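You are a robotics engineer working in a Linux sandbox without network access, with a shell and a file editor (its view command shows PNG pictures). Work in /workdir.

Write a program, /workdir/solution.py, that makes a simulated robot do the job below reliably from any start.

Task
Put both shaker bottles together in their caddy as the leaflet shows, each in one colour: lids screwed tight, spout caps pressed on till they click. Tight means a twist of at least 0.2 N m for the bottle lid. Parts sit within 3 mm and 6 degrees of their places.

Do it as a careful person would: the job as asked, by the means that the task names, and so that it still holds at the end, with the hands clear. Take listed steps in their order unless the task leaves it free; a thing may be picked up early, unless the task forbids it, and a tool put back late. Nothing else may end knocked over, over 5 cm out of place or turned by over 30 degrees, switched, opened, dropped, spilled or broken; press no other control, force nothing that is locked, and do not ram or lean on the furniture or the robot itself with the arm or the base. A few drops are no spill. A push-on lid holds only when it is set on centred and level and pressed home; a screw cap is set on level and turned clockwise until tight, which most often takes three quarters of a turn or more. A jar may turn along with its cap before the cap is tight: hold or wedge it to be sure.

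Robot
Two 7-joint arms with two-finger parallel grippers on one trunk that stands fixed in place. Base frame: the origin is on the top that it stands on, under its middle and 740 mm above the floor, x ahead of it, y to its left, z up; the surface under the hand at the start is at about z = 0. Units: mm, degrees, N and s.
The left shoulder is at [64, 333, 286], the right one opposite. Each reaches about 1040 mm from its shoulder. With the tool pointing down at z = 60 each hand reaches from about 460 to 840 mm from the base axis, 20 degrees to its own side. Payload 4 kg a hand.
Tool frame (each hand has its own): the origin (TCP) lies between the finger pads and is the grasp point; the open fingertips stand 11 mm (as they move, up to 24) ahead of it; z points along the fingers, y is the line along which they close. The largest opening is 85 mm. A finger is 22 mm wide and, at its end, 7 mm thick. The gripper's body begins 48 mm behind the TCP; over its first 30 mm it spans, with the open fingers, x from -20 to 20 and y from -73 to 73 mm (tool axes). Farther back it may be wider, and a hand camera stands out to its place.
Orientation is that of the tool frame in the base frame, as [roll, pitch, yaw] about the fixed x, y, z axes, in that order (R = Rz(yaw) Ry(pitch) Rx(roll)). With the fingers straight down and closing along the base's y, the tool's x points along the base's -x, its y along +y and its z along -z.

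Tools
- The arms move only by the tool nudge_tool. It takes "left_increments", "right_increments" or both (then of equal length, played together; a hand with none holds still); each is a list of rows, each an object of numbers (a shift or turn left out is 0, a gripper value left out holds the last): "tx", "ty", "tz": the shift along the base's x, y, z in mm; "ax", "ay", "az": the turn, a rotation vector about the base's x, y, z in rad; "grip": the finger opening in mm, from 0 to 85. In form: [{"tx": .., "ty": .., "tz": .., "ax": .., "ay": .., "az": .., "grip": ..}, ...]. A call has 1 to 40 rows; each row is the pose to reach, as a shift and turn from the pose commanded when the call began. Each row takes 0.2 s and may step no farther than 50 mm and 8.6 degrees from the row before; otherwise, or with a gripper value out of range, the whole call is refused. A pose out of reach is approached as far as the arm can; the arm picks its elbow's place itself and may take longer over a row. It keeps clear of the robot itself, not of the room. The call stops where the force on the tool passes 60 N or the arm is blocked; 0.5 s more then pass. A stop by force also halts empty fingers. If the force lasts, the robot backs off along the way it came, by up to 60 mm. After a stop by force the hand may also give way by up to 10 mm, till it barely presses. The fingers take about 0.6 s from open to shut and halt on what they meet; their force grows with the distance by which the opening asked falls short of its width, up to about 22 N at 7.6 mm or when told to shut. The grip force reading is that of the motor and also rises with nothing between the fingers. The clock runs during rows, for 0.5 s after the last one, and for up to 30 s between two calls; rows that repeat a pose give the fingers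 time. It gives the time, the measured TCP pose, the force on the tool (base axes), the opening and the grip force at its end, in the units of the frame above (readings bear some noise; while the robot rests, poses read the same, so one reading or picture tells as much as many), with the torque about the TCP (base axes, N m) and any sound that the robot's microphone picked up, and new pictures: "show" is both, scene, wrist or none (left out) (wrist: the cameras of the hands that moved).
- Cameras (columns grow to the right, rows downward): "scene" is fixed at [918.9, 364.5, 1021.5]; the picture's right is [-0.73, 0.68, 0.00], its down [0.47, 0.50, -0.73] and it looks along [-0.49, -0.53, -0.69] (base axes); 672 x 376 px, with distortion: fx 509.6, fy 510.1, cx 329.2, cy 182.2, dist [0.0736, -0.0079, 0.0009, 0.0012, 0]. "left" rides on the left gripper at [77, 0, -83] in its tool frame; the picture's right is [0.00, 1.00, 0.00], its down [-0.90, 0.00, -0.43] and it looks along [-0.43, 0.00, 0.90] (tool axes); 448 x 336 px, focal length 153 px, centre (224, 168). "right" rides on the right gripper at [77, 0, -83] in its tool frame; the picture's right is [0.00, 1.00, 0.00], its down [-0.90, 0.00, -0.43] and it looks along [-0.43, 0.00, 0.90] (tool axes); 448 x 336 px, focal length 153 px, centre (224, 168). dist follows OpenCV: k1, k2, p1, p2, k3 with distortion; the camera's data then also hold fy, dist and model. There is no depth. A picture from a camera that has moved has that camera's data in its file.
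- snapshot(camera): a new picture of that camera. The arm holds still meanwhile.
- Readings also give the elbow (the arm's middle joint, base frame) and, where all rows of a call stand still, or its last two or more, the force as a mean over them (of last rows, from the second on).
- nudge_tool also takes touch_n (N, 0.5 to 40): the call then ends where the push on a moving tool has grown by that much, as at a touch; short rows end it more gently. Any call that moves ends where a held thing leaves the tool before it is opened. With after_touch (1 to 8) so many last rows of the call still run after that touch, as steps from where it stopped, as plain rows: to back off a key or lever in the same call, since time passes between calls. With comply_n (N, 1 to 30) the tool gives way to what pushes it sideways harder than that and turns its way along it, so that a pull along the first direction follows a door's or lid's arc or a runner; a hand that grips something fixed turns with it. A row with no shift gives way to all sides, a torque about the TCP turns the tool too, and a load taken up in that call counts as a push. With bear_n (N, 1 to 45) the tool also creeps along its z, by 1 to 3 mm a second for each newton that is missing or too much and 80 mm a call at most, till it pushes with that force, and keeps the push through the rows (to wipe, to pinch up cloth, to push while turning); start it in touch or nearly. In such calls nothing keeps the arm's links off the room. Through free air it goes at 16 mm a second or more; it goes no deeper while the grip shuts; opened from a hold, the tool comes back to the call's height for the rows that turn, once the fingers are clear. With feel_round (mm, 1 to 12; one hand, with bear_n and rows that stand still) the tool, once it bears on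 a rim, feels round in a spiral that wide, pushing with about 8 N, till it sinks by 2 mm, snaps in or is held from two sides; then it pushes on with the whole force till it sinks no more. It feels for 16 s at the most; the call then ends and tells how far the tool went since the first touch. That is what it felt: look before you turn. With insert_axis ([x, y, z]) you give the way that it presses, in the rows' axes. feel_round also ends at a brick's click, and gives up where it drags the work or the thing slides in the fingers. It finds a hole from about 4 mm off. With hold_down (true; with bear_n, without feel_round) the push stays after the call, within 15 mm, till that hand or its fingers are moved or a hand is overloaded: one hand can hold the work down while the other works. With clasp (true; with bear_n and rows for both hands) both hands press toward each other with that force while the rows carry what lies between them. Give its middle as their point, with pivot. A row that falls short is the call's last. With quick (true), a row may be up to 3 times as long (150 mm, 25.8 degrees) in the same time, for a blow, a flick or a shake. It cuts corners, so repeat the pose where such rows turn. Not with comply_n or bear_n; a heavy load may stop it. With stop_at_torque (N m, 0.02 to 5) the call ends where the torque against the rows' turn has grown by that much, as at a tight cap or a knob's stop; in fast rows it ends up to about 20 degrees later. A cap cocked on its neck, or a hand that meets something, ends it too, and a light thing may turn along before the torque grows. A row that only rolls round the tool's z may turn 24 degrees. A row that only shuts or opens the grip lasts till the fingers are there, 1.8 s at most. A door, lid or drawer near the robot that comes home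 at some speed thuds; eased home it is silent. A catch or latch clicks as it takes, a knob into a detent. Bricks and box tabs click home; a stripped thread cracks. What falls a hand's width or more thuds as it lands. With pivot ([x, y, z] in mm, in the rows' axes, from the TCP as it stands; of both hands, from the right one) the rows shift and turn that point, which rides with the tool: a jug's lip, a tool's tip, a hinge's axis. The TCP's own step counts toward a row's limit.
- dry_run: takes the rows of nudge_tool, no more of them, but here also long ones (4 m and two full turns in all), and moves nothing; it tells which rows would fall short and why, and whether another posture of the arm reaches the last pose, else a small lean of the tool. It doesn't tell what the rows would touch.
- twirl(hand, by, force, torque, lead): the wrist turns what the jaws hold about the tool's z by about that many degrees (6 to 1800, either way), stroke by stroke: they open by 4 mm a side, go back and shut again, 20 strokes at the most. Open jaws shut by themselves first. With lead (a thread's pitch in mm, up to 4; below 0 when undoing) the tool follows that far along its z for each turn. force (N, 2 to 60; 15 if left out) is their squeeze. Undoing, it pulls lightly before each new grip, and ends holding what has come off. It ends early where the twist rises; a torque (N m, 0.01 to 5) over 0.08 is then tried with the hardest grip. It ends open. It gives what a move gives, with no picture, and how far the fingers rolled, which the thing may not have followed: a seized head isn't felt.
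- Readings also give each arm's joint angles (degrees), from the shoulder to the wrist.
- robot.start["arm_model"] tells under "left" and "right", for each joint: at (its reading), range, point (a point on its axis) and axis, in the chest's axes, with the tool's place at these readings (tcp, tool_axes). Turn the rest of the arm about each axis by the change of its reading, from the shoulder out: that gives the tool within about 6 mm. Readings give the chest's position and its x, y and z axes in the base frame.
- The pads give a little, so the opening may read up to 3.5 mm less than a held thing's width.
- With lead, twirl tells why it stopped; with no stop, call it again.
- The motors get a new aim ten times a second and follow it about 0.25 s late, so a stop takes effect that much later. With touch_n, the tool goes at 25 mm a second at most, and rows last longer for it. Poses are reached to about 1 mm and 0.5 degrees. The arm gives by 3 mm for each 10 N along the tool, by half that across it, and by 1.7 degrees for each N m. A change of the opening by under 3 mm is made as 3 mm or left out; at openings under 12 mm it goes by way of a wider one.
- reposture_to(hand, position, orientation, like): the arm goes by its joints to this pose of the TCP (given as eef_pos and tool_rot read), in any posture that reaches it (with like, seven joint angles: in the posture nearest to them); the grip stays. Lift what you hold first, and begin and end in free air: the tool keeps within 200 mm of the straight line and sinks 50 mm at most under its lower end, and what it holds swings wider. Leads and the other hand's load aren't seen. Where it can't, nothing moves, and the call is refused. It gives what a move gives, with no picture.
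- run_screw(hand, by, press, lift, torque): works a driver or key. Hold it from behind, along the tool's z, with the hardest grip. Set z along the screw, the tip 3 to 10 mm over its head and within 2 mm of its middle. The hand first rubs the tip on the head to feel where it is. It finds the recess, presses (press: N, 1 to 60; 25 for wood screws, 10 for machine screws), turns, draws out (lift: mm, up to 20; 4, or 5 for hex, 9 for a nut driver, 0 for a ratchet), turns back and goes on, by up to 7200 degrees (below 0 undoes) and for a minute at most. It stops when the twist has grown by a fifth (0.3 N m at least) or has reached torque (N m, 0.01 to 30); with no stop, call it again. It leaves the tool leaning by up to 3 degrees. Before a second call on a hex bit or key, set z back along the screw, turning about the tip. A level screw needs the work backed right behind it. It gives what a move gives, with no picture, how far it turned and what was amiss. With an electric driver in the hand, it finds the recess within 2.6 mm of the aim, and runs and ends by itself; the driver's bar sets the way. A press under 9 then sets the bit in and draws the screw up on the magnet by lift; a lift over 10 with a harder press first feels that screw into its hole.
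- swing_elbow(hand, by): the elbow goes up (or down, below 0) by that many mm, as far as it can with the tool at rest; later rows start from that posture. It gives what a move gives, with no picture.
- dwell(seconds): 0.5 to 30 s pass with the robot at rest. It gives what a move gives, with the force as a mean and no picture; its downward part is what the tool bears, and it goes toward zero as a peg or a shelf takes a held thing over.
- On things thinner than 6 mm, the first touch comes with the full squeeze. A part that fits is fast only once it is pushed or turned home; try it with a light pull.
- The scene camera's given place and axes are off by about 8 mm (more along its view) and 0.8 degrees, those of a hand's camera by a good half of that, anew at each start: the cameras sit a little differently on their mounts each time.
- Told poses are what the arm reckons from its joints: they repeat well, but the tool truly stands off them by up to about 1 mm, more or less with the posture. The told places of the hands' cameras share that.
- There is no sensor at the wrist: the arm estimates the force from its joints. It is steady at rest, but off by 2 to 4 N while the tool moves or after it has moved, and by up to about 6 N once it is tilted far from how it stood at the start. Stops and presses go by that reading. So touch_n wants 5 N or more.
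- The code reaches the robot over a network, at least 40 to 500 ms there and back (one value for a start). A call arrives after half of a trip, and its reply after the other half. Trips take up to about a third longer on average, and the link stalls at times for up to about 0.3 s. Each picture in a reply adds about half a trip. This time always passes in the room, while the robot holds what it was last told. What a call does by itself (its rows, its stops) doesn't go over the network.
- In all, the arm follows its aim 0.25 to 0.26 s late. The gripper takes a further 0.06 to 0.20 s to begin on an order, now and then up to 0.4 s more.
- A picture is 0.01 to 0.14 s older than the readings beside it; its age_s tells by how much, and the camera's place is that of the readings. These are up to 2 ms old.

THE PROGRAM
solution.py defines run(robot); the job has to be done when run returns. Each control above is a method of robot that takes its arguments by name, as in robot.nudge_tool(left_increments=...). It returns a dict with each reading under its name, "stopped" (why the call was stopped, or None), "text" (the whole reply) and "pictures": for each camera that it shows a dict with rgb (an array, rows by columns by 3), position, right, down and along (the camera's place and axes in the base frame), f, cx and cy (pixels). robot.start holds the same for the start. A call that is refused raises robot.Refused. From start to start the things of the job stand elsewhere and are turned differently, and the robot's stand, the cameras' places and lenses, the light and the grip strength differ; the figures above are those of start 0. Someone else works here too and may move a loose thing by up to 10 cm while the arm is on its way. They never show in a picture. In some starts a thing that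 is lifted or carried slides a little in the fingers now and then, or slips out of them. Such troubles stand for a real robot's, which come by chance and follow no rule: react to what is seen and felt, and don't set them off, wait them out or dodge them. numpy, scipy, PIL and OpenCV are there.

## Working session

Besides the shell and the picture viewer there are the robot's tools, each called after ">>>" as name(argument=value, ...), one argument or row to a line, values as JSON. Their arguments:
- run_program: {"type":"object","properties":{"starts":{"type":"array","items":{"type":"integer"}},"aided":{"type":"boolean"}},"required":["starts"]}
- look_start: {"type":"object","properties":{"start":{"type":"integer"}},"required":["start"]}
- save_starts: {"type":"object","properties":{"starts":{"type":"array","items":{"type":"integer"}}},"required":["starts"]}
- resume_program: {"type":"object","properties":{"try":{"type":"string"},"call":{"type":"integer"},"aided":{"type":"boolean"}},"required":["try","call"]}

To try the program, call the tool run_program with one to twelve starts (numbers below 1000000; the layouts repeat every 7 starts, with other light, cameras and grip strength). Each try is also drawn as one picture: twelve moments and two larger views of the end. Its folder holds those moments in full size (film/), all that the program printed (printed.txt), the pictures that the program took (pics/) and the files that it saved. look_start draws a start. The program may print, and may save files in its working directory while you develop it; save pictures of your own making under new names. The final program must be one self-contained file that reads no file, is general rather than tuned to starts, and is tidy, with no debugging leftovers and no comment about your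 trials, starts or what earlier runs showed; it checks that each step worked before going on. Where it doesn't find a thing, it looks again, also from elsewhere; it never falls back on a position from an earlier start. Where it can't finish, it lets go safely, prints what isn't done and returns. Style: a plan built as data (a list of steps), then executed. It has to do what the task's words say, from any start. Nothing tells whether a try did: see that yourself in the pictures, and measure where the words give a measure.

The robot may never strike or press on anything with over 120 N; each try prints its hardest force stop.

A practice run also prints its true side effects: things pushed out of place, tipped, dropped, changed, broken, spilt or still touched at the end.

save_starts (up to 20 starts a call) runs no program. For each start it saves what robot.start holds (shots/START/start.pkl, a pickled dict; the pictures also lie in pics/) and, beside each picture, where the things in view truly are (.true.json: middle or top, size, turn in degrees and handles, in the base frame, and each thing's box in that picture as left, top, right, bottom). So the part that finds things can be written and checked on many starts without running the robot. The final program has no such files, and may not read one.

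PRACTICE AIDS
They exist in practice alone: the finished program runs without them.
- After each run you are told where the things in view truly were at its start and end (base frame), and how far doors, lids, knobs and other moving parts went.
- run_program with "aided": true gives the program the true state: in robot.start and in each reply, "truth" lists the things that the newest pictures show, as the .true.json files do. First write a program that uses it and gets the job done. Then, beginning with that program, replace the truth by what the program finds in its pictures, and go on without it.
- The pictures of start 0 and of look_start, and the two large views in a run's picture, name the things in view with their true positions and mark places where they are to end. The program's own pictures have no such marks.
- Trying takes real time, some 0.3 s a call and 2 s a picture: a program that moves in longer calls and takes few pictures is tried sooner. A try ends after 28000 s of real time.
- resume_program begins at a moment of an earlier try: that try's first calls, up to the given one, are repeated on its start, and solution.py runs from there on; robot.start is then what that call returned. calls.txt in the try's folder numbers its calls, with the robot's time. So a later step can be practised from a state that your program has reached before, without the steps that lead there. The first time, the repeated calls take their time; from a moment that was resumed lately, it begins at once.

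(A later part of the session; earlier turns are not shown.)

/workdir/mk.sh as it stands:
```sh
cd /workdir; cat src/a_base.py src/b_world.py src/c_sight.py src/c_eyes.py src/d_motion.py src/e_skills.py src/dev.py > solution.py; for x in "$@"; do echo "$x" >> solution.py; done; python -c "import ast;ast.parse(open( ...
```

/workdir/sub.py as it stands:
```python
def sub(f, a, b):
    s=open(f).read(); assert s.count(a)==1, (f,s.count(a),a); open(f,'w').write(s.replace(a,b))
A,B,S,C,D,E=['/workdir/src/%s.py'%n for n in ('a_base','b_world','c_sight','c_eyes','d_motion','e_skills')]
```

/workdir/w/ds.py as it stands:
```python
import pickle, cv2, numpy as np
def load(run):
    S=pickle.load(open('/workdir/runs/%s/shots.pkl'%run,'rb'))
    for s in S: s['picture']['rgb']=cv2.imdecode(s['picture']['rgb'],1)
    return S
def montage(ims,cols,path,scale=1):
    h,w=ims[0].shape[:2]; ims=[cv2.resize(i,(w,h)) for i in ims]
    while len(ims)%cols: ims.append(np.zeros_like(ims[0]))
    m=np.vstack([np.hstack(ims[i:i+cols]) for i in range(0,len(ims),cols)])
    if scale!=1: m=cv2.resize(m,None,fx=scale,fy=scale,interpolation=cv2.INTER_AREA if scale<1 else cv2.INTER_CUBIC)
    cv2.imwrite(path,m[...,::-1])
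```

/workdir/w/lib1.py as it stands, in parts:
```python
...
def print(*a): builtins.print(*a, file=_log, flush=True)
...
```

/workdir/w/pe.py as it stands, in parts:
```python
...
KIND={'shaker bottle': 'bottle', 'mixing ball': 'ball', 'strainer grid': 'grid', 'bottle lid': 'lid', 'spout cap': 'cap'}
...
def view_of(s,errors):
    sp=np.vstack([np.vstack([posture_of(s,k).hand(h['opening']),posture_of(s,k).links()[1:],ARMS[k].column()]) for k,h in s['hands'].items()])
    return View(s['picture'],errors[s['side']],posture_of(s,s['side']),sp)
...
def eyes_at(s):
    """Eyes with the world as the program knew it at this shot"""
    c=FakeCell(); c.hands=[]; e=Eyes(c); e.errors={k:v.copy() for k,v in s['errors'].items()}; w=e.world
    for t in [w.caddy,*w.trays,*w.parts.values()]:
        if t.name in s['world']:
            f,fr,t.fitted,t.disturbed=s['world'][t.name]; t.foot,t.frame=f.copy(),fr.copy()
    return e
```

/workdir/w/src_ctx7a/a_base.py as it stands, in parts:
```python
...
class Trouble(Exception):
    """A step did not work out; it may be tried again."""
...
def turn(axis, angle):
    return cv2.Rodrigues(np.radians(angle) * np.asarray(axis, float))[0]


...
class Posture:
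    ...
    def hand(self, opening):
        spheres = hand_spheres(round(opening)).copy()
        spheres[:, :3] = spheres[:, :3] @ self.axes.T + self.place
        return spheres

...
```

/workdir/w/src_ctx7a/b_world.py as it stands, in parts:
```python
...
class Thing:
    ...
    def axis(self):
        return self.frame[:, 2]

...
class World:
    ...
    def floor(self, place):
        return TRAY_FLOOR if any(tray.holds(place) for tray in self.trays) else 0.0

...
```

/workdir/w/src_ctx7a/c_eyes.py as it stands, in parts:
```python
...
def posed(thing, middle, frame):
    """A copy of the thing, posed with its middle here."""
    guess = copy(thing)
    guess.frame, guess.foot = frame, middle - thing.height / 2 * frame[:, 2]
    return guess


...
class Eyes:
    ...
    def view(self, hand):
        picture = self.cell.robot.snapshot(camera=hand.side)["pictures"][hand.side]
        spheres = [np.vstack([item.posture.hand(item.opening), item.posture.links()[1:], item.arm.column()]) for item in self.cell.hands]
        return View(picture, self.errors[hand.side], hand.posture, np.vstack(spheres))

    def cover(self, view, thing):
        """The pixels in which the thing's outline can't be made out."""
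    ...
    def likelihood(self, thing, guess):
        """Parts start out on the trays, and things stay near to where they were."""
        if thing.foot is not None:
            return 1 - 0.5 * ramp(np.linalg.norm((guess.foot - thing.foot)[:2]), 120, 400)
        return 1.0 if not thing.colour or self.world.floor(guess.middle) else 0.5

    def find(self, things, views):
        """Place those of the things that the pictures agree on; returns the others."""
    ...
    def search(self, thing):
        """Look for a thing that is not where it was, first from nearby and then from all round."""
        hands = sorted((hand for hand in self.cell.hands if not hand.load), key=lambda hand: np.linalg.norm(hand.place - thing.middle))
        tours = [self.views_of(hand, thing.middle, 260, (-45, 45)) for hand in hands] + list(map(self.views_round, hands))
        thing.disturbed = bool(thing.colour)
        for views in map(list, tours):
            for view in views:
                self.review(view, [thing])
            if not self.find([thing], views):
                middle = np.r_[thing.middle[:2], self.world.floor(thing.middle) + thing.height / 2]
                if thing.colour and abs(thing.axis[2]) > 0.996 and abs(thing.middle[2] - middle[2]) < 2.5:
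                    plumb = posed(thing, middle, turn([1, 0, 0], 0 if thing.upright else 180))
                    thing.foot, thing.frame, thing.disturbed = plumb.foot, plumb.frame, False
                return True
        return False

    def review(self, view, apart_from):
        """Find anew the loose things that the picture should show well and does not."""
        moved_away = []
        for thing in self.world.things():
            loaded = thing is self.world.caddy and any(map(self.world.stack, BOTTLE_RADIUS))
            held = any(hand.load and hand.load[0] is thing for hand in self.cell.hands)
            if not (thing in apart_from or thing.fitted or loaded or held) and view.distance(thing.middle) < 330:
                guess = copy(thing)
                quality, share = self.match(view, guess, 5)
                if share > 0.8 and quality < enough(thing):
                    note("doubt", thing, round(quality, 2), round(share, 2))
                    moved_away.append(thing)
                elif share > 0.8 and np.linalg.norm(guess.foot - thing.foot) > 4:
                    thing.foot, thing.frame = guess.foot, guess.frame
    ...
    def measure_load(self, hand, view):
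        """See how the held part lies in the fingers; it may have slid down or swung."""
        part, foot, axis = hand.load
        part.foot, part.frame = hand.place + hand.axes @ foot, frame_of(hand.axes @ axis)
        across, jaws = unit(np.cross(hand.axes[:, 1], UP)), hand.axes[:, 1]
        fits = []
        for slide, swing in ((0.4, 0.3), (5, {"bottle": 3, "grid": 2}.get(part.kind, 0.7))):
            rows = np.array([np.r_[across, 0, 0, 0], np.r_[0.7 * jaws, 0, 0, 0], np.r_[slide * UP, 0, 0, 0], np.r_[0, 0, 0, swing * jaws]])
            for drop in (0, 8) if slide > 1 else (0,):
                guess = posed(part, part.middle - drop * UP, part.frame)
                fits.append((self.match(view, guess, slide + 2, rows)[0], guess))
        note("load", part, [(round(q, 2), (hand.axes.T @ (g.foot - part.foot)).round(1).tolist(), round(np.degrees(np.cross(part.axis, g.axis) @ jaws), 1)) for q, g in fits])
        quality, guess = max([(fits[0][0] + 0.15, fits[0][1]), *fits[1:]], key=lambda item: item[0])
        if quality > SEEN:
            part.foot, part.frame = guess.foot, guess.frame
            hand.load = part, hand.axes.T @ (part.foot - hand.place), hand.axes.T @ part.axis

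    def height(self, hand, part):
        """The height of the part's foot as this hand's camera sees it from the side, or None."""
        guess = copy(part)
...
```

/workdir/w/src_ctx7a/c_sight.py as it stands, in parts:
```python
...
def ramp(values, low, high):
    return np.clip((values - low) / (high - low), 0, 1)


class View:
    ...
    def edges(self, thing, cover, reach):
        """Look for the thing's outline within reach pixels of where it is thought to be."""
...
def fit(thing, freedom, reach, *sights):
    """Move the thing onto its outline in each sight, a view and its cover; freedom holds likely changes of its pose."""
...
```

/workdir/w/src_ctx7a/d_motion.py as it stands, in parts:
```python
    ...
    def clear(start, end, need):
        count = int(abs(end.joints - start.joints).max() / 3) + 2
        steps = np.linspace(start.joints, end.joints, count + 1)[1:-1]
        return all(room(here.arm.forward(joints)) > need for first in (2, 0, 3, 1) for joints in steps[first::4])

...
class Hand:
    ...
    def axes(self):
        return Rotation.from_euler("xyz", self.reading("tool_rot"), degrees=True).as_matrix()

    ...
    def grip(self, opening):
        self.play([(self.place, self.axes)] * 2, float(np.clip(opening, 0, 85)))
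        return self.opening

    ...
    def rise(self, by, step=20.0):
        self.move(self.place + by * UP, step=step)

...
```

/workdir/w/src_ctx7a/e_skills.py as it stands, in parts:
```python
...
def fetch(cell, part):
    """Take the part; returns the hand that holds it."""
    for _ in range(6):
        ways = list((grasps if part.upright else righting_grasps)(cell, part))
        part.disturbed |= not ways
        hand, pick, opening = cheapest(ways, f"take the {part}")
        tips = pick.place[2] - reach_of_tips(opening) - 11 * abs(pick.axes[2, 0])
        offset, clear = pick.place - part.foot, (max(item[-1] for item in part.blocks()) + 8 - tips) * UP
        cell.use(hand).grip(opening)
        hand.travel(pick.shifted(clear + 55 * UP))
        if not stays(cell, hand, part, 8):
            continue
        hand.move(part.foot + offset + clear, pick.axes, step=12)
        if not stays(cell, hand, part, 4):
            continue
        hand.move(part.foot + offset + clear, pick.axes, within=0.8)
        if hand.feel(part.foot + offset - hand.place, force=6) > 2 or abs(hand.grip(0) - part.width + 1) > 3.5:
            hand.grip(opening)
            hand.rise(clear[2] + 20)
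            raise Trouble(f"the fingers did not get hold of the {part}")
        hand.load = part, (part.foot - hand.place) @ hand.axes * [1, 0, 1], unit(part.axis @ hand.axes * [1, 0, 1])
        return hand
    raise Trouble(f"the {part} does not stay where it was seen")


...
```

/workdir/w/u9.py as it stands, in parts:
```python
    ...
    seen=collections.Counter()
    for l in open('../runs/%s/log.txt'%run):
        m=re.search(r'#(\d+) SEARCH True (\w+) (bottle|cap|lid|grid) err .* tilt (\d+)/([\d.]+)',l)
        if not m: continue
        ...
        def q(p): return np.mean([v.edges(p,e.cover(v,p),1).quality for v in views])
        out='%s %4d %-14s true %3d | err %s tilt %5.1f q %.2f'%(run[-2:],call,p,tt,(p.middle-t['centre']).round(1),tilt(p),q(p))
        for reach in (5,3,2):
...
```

```bash
cd /workdir && python - <<'E'
import re,glob,collections
res=collections.defaultdict(list)
for f in sorted(glob.glob('runs/02[3-8]_*/log.txt')):
    for l in open(f):
        m=re.search(r'#(\d+) load (.*?) \[\(',l)
        if m:
            qs=[float(x) for x in re.findall(r'\(np.float64\(([\d.]+)\), \[',l)]
            k='ball' if 'ball' in m[2] else m[2].split()[1]
            if qs: res[k].append((max(qs),f[5:16],m[1]))
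for k,v in res.items():
    v.sort(); print(k,len(v),v[:7], v[len(v)//2][0])
E
sed -n '535,575p' runs/028_start39/log.txt | cut -c1-230; echo; sed -n '525,552p' runs/028_start41/log.txt | cut -c1-230
```

```text
bottle 33 [(0.0, '028_start40', '206'), (0.0, '028_start40', '210'), (0.0, '028_start40', '212'), (0.45, '023_start21', '97'), (0.54, '024_start32', '97'), (0.55, '024_start34', '103'), (0.56, '024_start29', '97')] 0.65
ball 17 [(0.48, '023_start21', '122'), (0.55, '023_start21', '148'), (0.78, '024_start29', '144'), (0.78, '024_start31', '145'), (0.84, '024_start0/', '145'), (0.84, '024_start31', '120'), (0.85, '024_start0/', '118')] 0.85
grid 24 [(0.62, '028_start39', '243'), (0.63, '023_start21', '176'), (0.69, '025_start32', '1183'), (0.69, '028_start41', '247'), (0.7, '024_start31', '193'), (0.71, '025_start31', '308'), (0.72, '024_start0/', '175')] 0.75
lid 26 [(0.31, '028_start39', '473'), (0.62, '028_start39', '385'), (0.71, '025_start31', '390'), (0.73, '023_start21', '424'), (0.73, '024_start31', '219'), (0.74, '024_start31', '374'), (0.76, '023_start21', '237')] 0.84
cap 26 [(0.66, '025_start31', '634'), (0.79, '025_start32', '2055'), (0.8, '024_start31', '537'), (0.87, '024_start29', '541'), (0.87, '024_start31', '576'), (0.88, '024_start30', '554'), (0.89, '025_start31', '726')] 0.92
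 831.9 #453    . nud r 6 [285.4, -136.3, 58.0] [30. 15.] F [-0.3, 1.0, 1.6] w 82.1 q [ 38  34  -1 119  -3  42  -6]   
 831.9 #454 look teal lid 0.28 1.0 [-3.  -0.7  0. ]
 831.9 #454 LOOK False teal lid err [-4.1  2.5 -8.5] tilt 19/0.0 
 835.2 #455    . rep r 0 [257.7, -136.2, 260.0] [-4.  0.] F [1.3, 0.7, -1.3] w 82.1 q [ 44  -1   0 117   0  64 -48]   
 836.2 #456    . nud r 2 [258.5, -135.2, 260.0] [-4. -0.] F [0.6, 0.2, -0.2] w 82.1 q [ 45  -1   0 116   0  64 -49]   
 842.2 #458    . rep r 0 [281.5, -162.3, 259.9] [86. -0.] F [-1.0, 2.5, 1.7] w 82.1 q [ 40  -1   3 117   0  64  49]   
 843.3 #459    . nud r 2 [280.8, -162.9, 259.7] [86. -0.] F [-0.3, 2.4, 1.6] w 82.1 q [ 40  -1   3 117   0  64  49]   
 843.3 #460 found teal lid 0.73 [ 286.5 -137.     0.3] [ 0. -0.  1.]
 843.3 #460 SEARCH True teal lid err [-0.5  2.8 -8.5] tilt 19/0.0 [ 286.5 -137.2    0. ] [0.0, 0.0, 1.0] False
 845.7 #461    . nud r 2 [280.8, -162.9, 259.6] [86. -0.] F [-0.2, 2.4, 1.6] w 82.1 q [ 40  -1   3 117   0  64  49]   
 849.8 #462    . rep r 0 [289.8, -136.1, 113.3] [15. 15.] F [-0.2, 1.7, -0.1] w 82.1 q [ 34  26   0 117  -6  51 -15]   
 850.9 #463    . nud r 2 [289.7, -136.1, 112.0] [15. 15.] F [-0.2, 1.6, -0.5] w 82.1 q [ 35  26   0 117  -6  51 -15]   
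 850.9 #464 look teal lid 0.5 1.0 [-4.2  0.4  0. ]
 850.9 #464 LOOK True teal lid err [-4.7  3.2 -8.5] tilt 19/0.0 
 853.0 #465    . nud r 6 [284.4, -136.6, 58.0] [15. 15.] F [1.0, 1.3, 2.2] w 82.1 q [ 35  33  -1 120  -7  41 -14]   
 853.0 #466 look teal lid 0.33 1.0 [-1.3  0.8  0. ]
 853.0 #466 LOOK True teal lid err [-5.9  4.  -8.5] tilt 19/0.0 
 854.3 #467    . nud r 2 [284.5, -135.1, 58.3] [15. 15.] F [0.9, 0.8, 1.5] w 82.1 q [ 35  33  -1 120  -7  41 -14]   
 857.4 #468    . nud r 12 [284.3, -135.0, 23.2] [15. 15.] F [-1.0, 1.0, 2.9] w 82.1 q [ 35  38  -1 121  -7  35 -14] {'touch_n': 6}  
 859.3 #469    . nud r 2 [285.1, -134.3, 24.7] [15. 15.] F [-1.1, 1.4, 6.0] w 61.6 q [ 34  38  -2 121  -8  35 -13]   
 860.8 #470    . nud r 4 [284.8, -134.9, 73.4] [15. 15.] F [0.0, 0.3, -1.6] w 61.6 q [ 35  31  -1 120  -7  44 -15]   
 864.7 #471    . nud r 16 [183.2, -383.8, 215.2] [-45.  15.] F [2.7, 2.1, -1.4] w 61.6 q [ -4  -7  25 134  -1  67 -15]   
 865.7 #472    . nud r 2 [183.4, -383.6, 215.7] [-45.  15.] F [0.6, 2.9, -1.4] w 61.6 q [ -4  -7  25 133  -1  67 -16]   
 865.7 #473 load teal lid [(np.float64(0.17), [-0.8, -1.1, 0.1], np.float64(0.0)), (np.float64(0.31), [-2.7, 0.7, -6.4], np.float64(-0.2)), (np.float64(0.21), [-1.3, -0.3, -1.7], np.float64(-0.0))]
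 865.7 #473 look teal bottle 0.76 1.0 [0.6 0.  0. ]
 865.7 #473 LOOK True teal bottle err [0.3 0.4 0. ] tilt 0/0.0 | HELD teal lid err [-0.7  5.5 -9.5] tilt 21/0.2
 867.2 #474    . nud r 3 [205.5, -404.9, 215.4] [-45.  15.] F [-1.0, 3.0, -0.8] w 61.6 q [ -5  -2  27 129  -2  67 -11]   
 868.9 #475    . nud r 5 [204.9, -404.2, 158.1] [-45.  15.] F [0.3, 1.4, -0.5] w 61.6 q [ -8   6  29 136  -7  53  -4]   
 869.9 #476    . nud r 2 [206.1, -404.8, 157.9] [-45.  15.] F [-0.2, 0.9, -0.6] w 61.6 q [ -7   6  28 136  -6  53  -5]   
 871.0 #477    . nud r 2 [205.3, -404.3, 158.0] [-45.  15.] F [0.5, 0.2, -0.2] w 61.6 q [ -7   6  28 136  -6  53  -5]   
 872.6 #478    . nud r 6 [205.1, -405.2, 150.1] [-45.  15.] F [0.1, 1.7, 2.8] w 61.6 q [ -8   8  28 137  -7  51  -3] {'touch_n': 7.0} stopped in row 5 (right hand): the force on the tool changed by as much as was asked; the comman
 873.7 #479    . nud r 4 [205.4, -405.5, 150.1] [-45.  15.] F [0.0, 2.0, 3.3] w 61.6 q [ -8   8  28 137  -7  51  -3] {'touch_n': 7.0} stopped in row 2 (right hand): the force on the tool changed by as much as was asked; the comman
 873.7 #479 lower teal lid [0. 0. 0.] short 5.4
 874.7 #480    . nud r 2 [205.3, -405.6, 154.3] [-45.  15.] F [-0.4, 1.1, -1.0] w 61.6 q [ -8   7  29 137  -7  52  -3]   
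 875.8 #481    . nud r 2 [206.7, -403.0, 158.3] [-45.  15.] F [-0.5, 0.8, -0.8] w 61.6 q [ -7   6  28 136  -6  53  -5]   
 876.8 #482    . nud r 2 [206.5, -404.6, 157.8] [-45.  15.] F [0.7, 1.5, -0.9] w 61.6 q [ -8   6  28 136  -7  53  -4]   
 877.9 #483    . nud r 2 [206.0, -404.3, 157.3] [-45.  15.] F [0.6, 1.6, -0.3] w 61.6 q [ -8   6  28 136  -7  53  -4]   
 879.5 #484    . nud r 6 [206.5, -403.7, 149.9] [-45.  15.] F [0.3, 3.2, 2.9] w 61.6 q [ -8   8  28 137  -8  51  -3] {'touch_n': 7.0} stopped in row 5 (right hand): the force on the tool changed by as much as was asked; the comman
 880.6 #485    . nud r 4 [206.5, -404.1, 149.9] [-45.  15.] F [0.4, 3.0, 2.1] w 61.6 q [ -8   8  28 137  -8  51  -3] {'touch_n': 7.0} stopped in row 3 (right hand): the force on the tool changed by as much as was asked; the comman
 880.6 #485 lower teal lid [1.  0.8 0. ] short 5.2
 881.6 #486    . nud r 2 [206.3, -403.4, 154.7] [-45.  15.] F [0.6, 2.3, -2.4] w 61.6 q [ -8   7  28 137  -7  52  -4]   

 825.8 #438 LOOK True teal lid err [-1.1 -0.6 -0.5] tilt 0/0.0 
 827.8 #439    . nud r 6 [306.0, -198.5, 58.3] [30. 15.] F [-1.5, 1.9, -0.5] w 82.6 q [ 28  32   0 122   0  40   2]   
 827.8 #440 look teal lid 0.82 1.0 [ 0.  -0.1  0. ]
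 827.8 #440 LOOK True teal lid err [-1.1 -0.7 -0.5] tilt 0/0.0 
 829.0 #441    . nud r 2 [307.3, -198.2, 57.6] [30. 15.] F [-1.9, 2.2, -1.2] w 82.6 q [ 29  32   0 122   1  40   1]   
 832.0 #442    . nud r 12 [307.0, -197.7, 22.7] [30. 15.] F [-1.0, 2.0, -1.6] w 82.6 q [ 29  38   0 123   1  34   1] {'touch_n': 6}  
 833.9 #443    . nud r 2 [306.9, -197.5, 23.8] [30. 15.] F [-0.3, 2.0, -1.5] w 59.2 q [ 29  37   0 123   1  34   1]   
 835.1 #444    . nud r 3 [306.9, -197.5, 48.8] [30. 15.] F [-1.3, 0.8, -1.4] w 59.2 q [ 29  34   0 123   1  38   1]   
 838.7 #445    . nud r 15 [166.2, -386.5, 239.0] [-30.  15.] F [-1.7, 2.0, -2.3] w 59.2 q [ -4 -11  21 131   2  74  -7]   
 839.7 #446    . nud r 2 [165.7, -386.7, 214.8] [-30.  15.] F [-1.8, 1.3, -0.8] w 59.2 q [ -4  -8  22 135   2  68  -6]   
 839.7 #447 load teal lid [(np.float64(0.87), [-0.2, 0.4, 0.4], np.float64(-0.0)), (np.float64(0.9), [-0.7, 0.3, 1.2], np.float64(-0.5)), (np.float64(0.9), [-0.7, 0.4, 0.9], np.float64(-0.5))]
 839.7 #447 look teal bottle 0.61 1.0 [ 0.8 -0.6  0. ]
 839.7 #447 LOOK True teal bottle err [ 0.1 -0.2  0. ] tilt 0/0.0 | HELD teal lid err [-0.9 -0.1 -0.9] tilt 0/0.1
 841.1 #448    . nud r 3 [195.0, -402.1, 215.0] [-30.  15.] F [-2.0, 3.0, -1.8] w 59.2 q [ -4  -3  24 131   1  67  -2]   
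 842.8 #449    . nud r 5 [192.6, -401.9, 156.8] [-30.  15.] F [-2.5, 0.7, -1.4] w 59.2 q [ -6   5  25 138  -2  52   3]   
 843.8 #450    . nud r 2 [194.4, -401.1, 157.5] [-30.  15.] F [-2.0, 1.7, -2.9] w 59.2 q [ -6   5  25 138  -2  53   2]   
 844.8 #451    . nud r 2 [193.7, -401.9, 157.4] [-30.  15.] F [-2.1, 1.6, -2.6] w 59.2 q [ -6   5  25 138  -2  53   2]   
 846.9 #452    . nud r 6 [193.2, -401.7, 141.1] [-30.  15.] F [-2.3, 2.3, -0.8] w 57.9 q [ -7   8  25 140  -4  48   5] {'touch_n': 7.0} stopped in row 6 (right hand): the force on the tool changed by as much as was asked; the comm
 847.7 #453    . nud r 1 [193.4, -402.0, 141.1] [-30.  15.] F [-3.0, 3.3, 2.5] w 57.9 q [ -7   8  25 139  -4  48   5] {'touch_n': 7.0}  
 847.7 #453 lower teal lid [0. 0. 0.] short -3.1
 849.3 #454    . nud r 2 [193.3, -401.9, 141.1] [-30.  15.] F [-1.6, 2.3, -1.2] w 72.3 q [ -7   8  25 139  -4  48   5]   
 850.7 #455    . nud r 4 [194.0, -402.1, 195.2] [-30.  15.] F [-0.9, 0.8, -2.6] w 72.3 q [ -5  -1  24 133   0  62  -1]   
 852.1 #456    . nud r 2 [194.0, -402.1, 195.2] [-30.  15.] F [-1.0, 0.7, -2.5] w 85.1 q [ -5  -1  24 133   0  62  -1]   
 854.0 #457    . rep r 0 [159.3, -382.0, 195.3] [-30.  15.] F [-1.2, 2.4, -1.5] w 85.1 q [-28  -6   1 138   0  63  -1]   
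 855.0 #458    . nud r 2 [159.3, -382.0, 195.3] [-30.  15.] F [-1.3, 2.6, -1.5] w 85.1 q [-28  -6   1 138   0  63  -1]   
 855.0 #459 look teal lid 0.9 0.66 [-1.  2.  0.]
 855.0 #459 LOOK True teal lid err [ 0.1 -0.3 -0.5] tilt 0/0.0 
 855.0 #459 STEP 9 install yellow cap
```

```bash
cd /workdir && python - <<'E'
from sub import *
sub(C,'''            if not self.find([thing], views):
                middle = np.r_[thing.middle[:2], self.world.floor(thing.middle) + thing.height / 2]
                if thing.colour and abs(thing.axis[2]) > 0.996 and abs(thing.middle[2] - middle[2]) < 2.5:
                    plumb = posed(thing, middle, turn([1, 0, 0], 0 if thing.upright else 180))
                    thing.foot, thing.frame, thing.disturbed = plumb.foot, plumb.frame, False
                return True
        return False
''','''            if not self.find([thing], views):
                if thing.colour:
                    self.settle(thing, views)
                return True
        return False

    def settle(self, part, views):
        """Tell whether a part that was found anew rests on another thing, or stands plumb on the floor."""
        def quality(guess):
            return np.mean([view.edges(guess, cover, 1).quality for view, cover in sights])

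        raised, sights = copy(part), [(view, self.cover(view, part)) for view in views]
        for reach in (5, 3, 2):
            fit(raised, np.diag([5, 5, 10, 6, 6, 6]), reach, *sights)
        middle = np.r_[part.middle[:2], self.world.floor(part.middle) + part.height / 2]
        if raised.middle[2] > part.middle[2] + 7 and quality(raised) > quality(part) + 0.1:
            part.foot, part.frame = raised.foot, raised.frame
        elif abs(part.axis[2]) > 0.996 and abs(part.middle[2] - middle[2]) < 2.5:
            plumb = posed(part, middle, turn([1, 0, 0], 0 if part.upright else 180))
            part.foot, part.frame, part.disturbed = plumb.foot, plumb.frame, False
''')
sub(C,"1 - 0.5 * ramp(np.linalg.norm((guess.foot - thing.foot)[:2]), 120, 400)","1 - 0.65 * ramp(np.linalg.norm((guess.foot - thing.foot)[:2]), 150, 400)")
sub(C,'''            hand.load = part, hand.axes.T @ (part.foot - hand.place), hand.axes.T @ part.axis
''','''            hand.load = part, hand.axes.T @ (part.foot - hand.place), hand.axes.T @ part.axis
        elif not part.plain:
            raise Trouble(f"the {part} lies askew in the fingers")
''')
sub(E,'''            hand.grip(opening)
            hand.rise(clear[2] + 20)
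''','''            part.disturbed = True
            hand.grip(opening)
            hand.rise(clear[2] + 20)
''')
E
cat > w/u10.py <<'E'
from pe import *
import collections, re
def tilt(p): return np.degrees(np.arccos(np.clip(p.axis[2],-1,1)))
for run in sys.argv[1:]:
    S=load(run); byc={s['call']:i for i,s in enumerate(S)}
    seen=collections.Counter()
    for l in open('../runs/%s/log.txt'%run):
        m=re.search(r'#(\d+) SEARCH True (\w+) (bottle|cap|lid|grid) err .* tilt (\d+)/([\d.]+)',l)
        if not m: continue
        call,col,kind,tt,was=int(m[1]),m[2],m[3],int(m[4]),float(m[5])
        seen[kind,col,tt]+=1
        if seen[kind,col,tt]>2: continue
        i=byc[call]; e=eyes_at(S[i-1]); views=[view_of(s,e.errors) for s in S[i-1:i+1]]
        p=e.world.parts[kind,col]; p.disturbed=True; p.fitted=False
        if e.find([p],views): print(run,call,'missing'); continue
        ts=[t for s in S[i-1:i+1] for t in s['truth'] if KIND.get(t['name'])==kind and 'size' in t]
        t=min(ts,key=lambda t:np.linalg.norm(t['centre']-p.middle))
        out='%s %4d %-14s true %3d | err %s tilt %5.1f'%(run[-2:],call,p,tt,(p.middle-t['centre']).round(1),tilt(p))
        e.settle(p,views)
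        print(out.ljust(75),'-> err %s tilt %5.1f %s'%((p.middle-t['centre']).round(1),tilt(p),p.disturbed),flush=True)
E
cd w && timeout 550 python u10.py 028_start39 028_start40 028_start41 028_start44 025_start31
```

```text
39   77 yellow bottle  true   0 | err [-0.5  1.  -0.4] tilt   3.9           -> err [-0.5  1.   0. ] tilt   0.0 False
39  127 teal bottle    true  90 | err [-1.  -1.2 -0.7] tilt  89.8           -> err [-1.  -1.2 -0.7] tilt  89.8 True
39  150 teal bottle    true  90 | err [-0.7 -0.6 -1. ] tilt  90.0           -> err [-0.7 -0.6 -1. ] tilt  90.0 True
39  175 teal bottle    true   0 | err [-1.  -0.2  0.3] tilt   0.1           -> err [-1.  -0.2  0. ] tilt   0.0 False
39  226 yellow grid    true   0 | err [-0.4 -0.3 -0.5] tilt   0.2           -> err [-0.4 -0.3 -0.5] tilt   0.0 False
39  282 teal grid      true 134 | err [0.7 1.3 0.2] tilt 131.2              -> err [0.7 1.3 0.2] tilt 131.2 True
39  311 teal grid      true   0 | err [-0.3 -0.3 -0.5] tilt   0.2           -> err [-0.3 -0.3 -0.5] tilt   0.0 False
39  367 yellow lid     true   0 | err [-1.6  0.8 -0.5] tilt   0.0           -> err [-1.6  0.8 -0.5] tilt   0.0 False
39  429 teal lid       true  19 | err [ 2.5  4.7 -9. ] tilt 179.6           -> err [ 2.5  4.7 -8.5] tilt 180.0 False
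39  460 teal lid       true  19 | err [-0.5  2.8 -8.2] tilt   0.5           -> err [-0.5  2.8 -8.5] tilt   0.0 False
39  558 yellow cap     true 180 | err [ 0.6  1.1 -0.1] tilt 179.8           -> err [0.6 1.1 0. ] tilt 180.0 False
39  599 teal cap       true   0 | err [-0.1  0.3 -0.1] tilt   0.1           -> err [-0.1  0.3  0. ] tilt   0.0 False
39  696 yellow cap     true 180 | err [-1.2  0.4 -0.1] tilt 179.7           -> err [-1.2  0.4  0. ] tilt 180.0 False
40   83 yellow bottle  true   0 | err [ -8.8  -7.7 -33.8] tilt   1.7        -> err [-5.  -1.  -1.7] tilt   8.5 True
40  101 yellow bottle  true   0 | err [ -6.1  11.1 -33.7] tilt   1.0        -> err [-2.7  3.7 -2.5] tilt   7.7 True
41   80 yellow bottle  true  81 | err [-1.8 -0.9 -2. ] tilt  99.6           -> err [-1.8 -0.9 -2. ] tilt  99.6 True
41  104 teal bottle    true  91 | err [-0.2  0.   0.8] tilt  90.2           -> err [-0.2  0.   0.8] tilt  90.2 True
41  129 teal bottle    true   0 | err [-0.8  0.   0.1] tilt   0.2           -> err [-0.8  0.   0. ] tilt   0.0 False
41  159 yellow bottle  true  91 | err [-0.7  0.5 -0.2] tilt  89.5           -> err [-0.7  0.5 -0.2] tilt  89.5 True
41  185 yellow bottle  true   0 | err [-0.2 -0.2 -0.4] tilt   1.8           -> err [-0.2 -0.2  0. ] tilt   0.0 False
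41  234 yellow grid    true   0 | err [-0.4 -0.7 -0.5] tilt   0.2           -> err [-0.4 -0.7 -0.5] tilt   0.0 False
41  287 teal grid      true 134 | err [-1.6  0.1  0.2] tilt 130.4           -> err [-1.6  0.1  0.2] tilt 130.4 True
41  314 teal grid      true   0 | err [-0.9 -0.7 -0.5] tilt   0.2           -> err [-0.9 -0.7 -0.5] tilt   0.0 False
41  372 yellow lid     true   0 | err [-0.3  0.1 -0.8] tilt   0.7           -> err [-0.3  0.1 -0.5] tilt   0.0 False
41  429 teal lid       true   0 | err [-0.8 -1.4 -0.8] tilt   0.2           -> err [-0.8 -1.4 -0.5] tilt   0.0 False
41  487 yellow cap     true 180 | err [ 1.1  0.3 -0.1] tilt 179.7           -> err [1.1 0.3 0. ] tilt 180.0 False
41  516 yellow cap     true  90 | err [ 0.  -0.9 -0.1] tilt  89.6           -> err [ 0.  -0.9 -0.1] tilt  89.6 True
41  546 yellow cap     true   0 | err [-0.2  0.2 -0.1] tilt   0.3           -> err [-0.2  0.2  0. ] tilt   0.0 False
41  603 teal cap       true  90 | err [-212.6   90.6    0. ] tilt  90.1     -> err [-212.6   90.6    0. ] tilt  90.1 True
41  620 teal cap       true  90 | err [-0.3  0.6 -0. ] tilt  90.0           -> err [-0.3  0.6 -0. ] tilt  90.0 True
44   85 yellow bottle  true   0 | err [-0.5 -1.5  0.1] tilt   0.6           -> err [-0.5 -1.5  0. ] tilt   0.0 False
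44  139 teal bottle    true  65 | err [ -0.7  -5.3 -13.7] tilt  99.3        -> err [-1.7 -2.4 -6.1] tilt 109.3 True
44  189 teal bottle    true  65 | err [ -3.1  -1.1 -13.7] tilt 100.1        -> err [-0.5  0.6 -1.3] tilt 112.6 True
31   80 yellow bottle  true  90 | err [ 1.3 -3.6 -1.5] tilt  90.2           -> err [ 1.3 -3.6 -1.5] tilt  90.2 True
31  105 yellow bottle  true   0 | err [ 1.  -1.5 -0.5] tilt   1.1           -> err [ 1.  -1.5  0. ] tilt   0.0 False
31  155 teal bottle    true  90 | err [ 0.  -1.9  0.1] tilt  90.1           -> err [ 0.  -1.9  0.1] tilt  90.1 True
31  179 teal bottle    true   0 | err [ 0.8 -1.4  0.4] tilt   0.4           -> err [ 0.8 -1.4  0. ] tilt   0.0 False
31  232 yellow grid    true 127 | err [-1.   0.4  0.7] tilt 125.3           -> err [-1.   0.4  0.7] tilt 125.3 True
31  266 yellow grid    true   0 | err [-0.1 -1.4 -0.5] tilt   0.5           -> err [-0.1 -1.4 -0.5] tilt   0.0 False
31  347 yellow lid     true  90 | err [-0.1  0.5  0.2] tilt  89.0           -> err [-0.1  0.5  0.2] tilt  89.0 True
31  377 yellow lid     true   0 | err [ 0.6 -1.  -0.5] tilt   0.3           -> err [ 0.6 -1.  -0.5] tilt   0.0 False
31  429 teal lid       true 137 | err [-1.1  1.2  0.6] tilt 136.8           -> err [-1.1  1.2  0.6] tilt 136.8 True
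31  460 teal lid       true   0 | err [ 0.2  1.7 -0.6] tilt   0.3           -> err [ 0.2  1.7 -0.5] tilt   0.0 False
31  508 yellow cap     true 180 | err [0.6 1.1 0.1] tilt 179.9              -> err [0.6 1.1 0. ] tilt 180.0 False
31  532 yellow cap     true 180 | err [0.4 1.4 0.1] tilt 179.8              -> err [0.4 1.4 0. ] tilt 180.0 False
```

```bash
cd /workdir && sh mk.sh && tail -3 solution.py && grep -n "^RESUME" solution.py
```

```text
        note(traceback.format_exc()); print(traceback.format_exc())
    finally:
        dump()
1625:RESUME = None; SPOIL = {}; SKIP = (); DROP = ()
```

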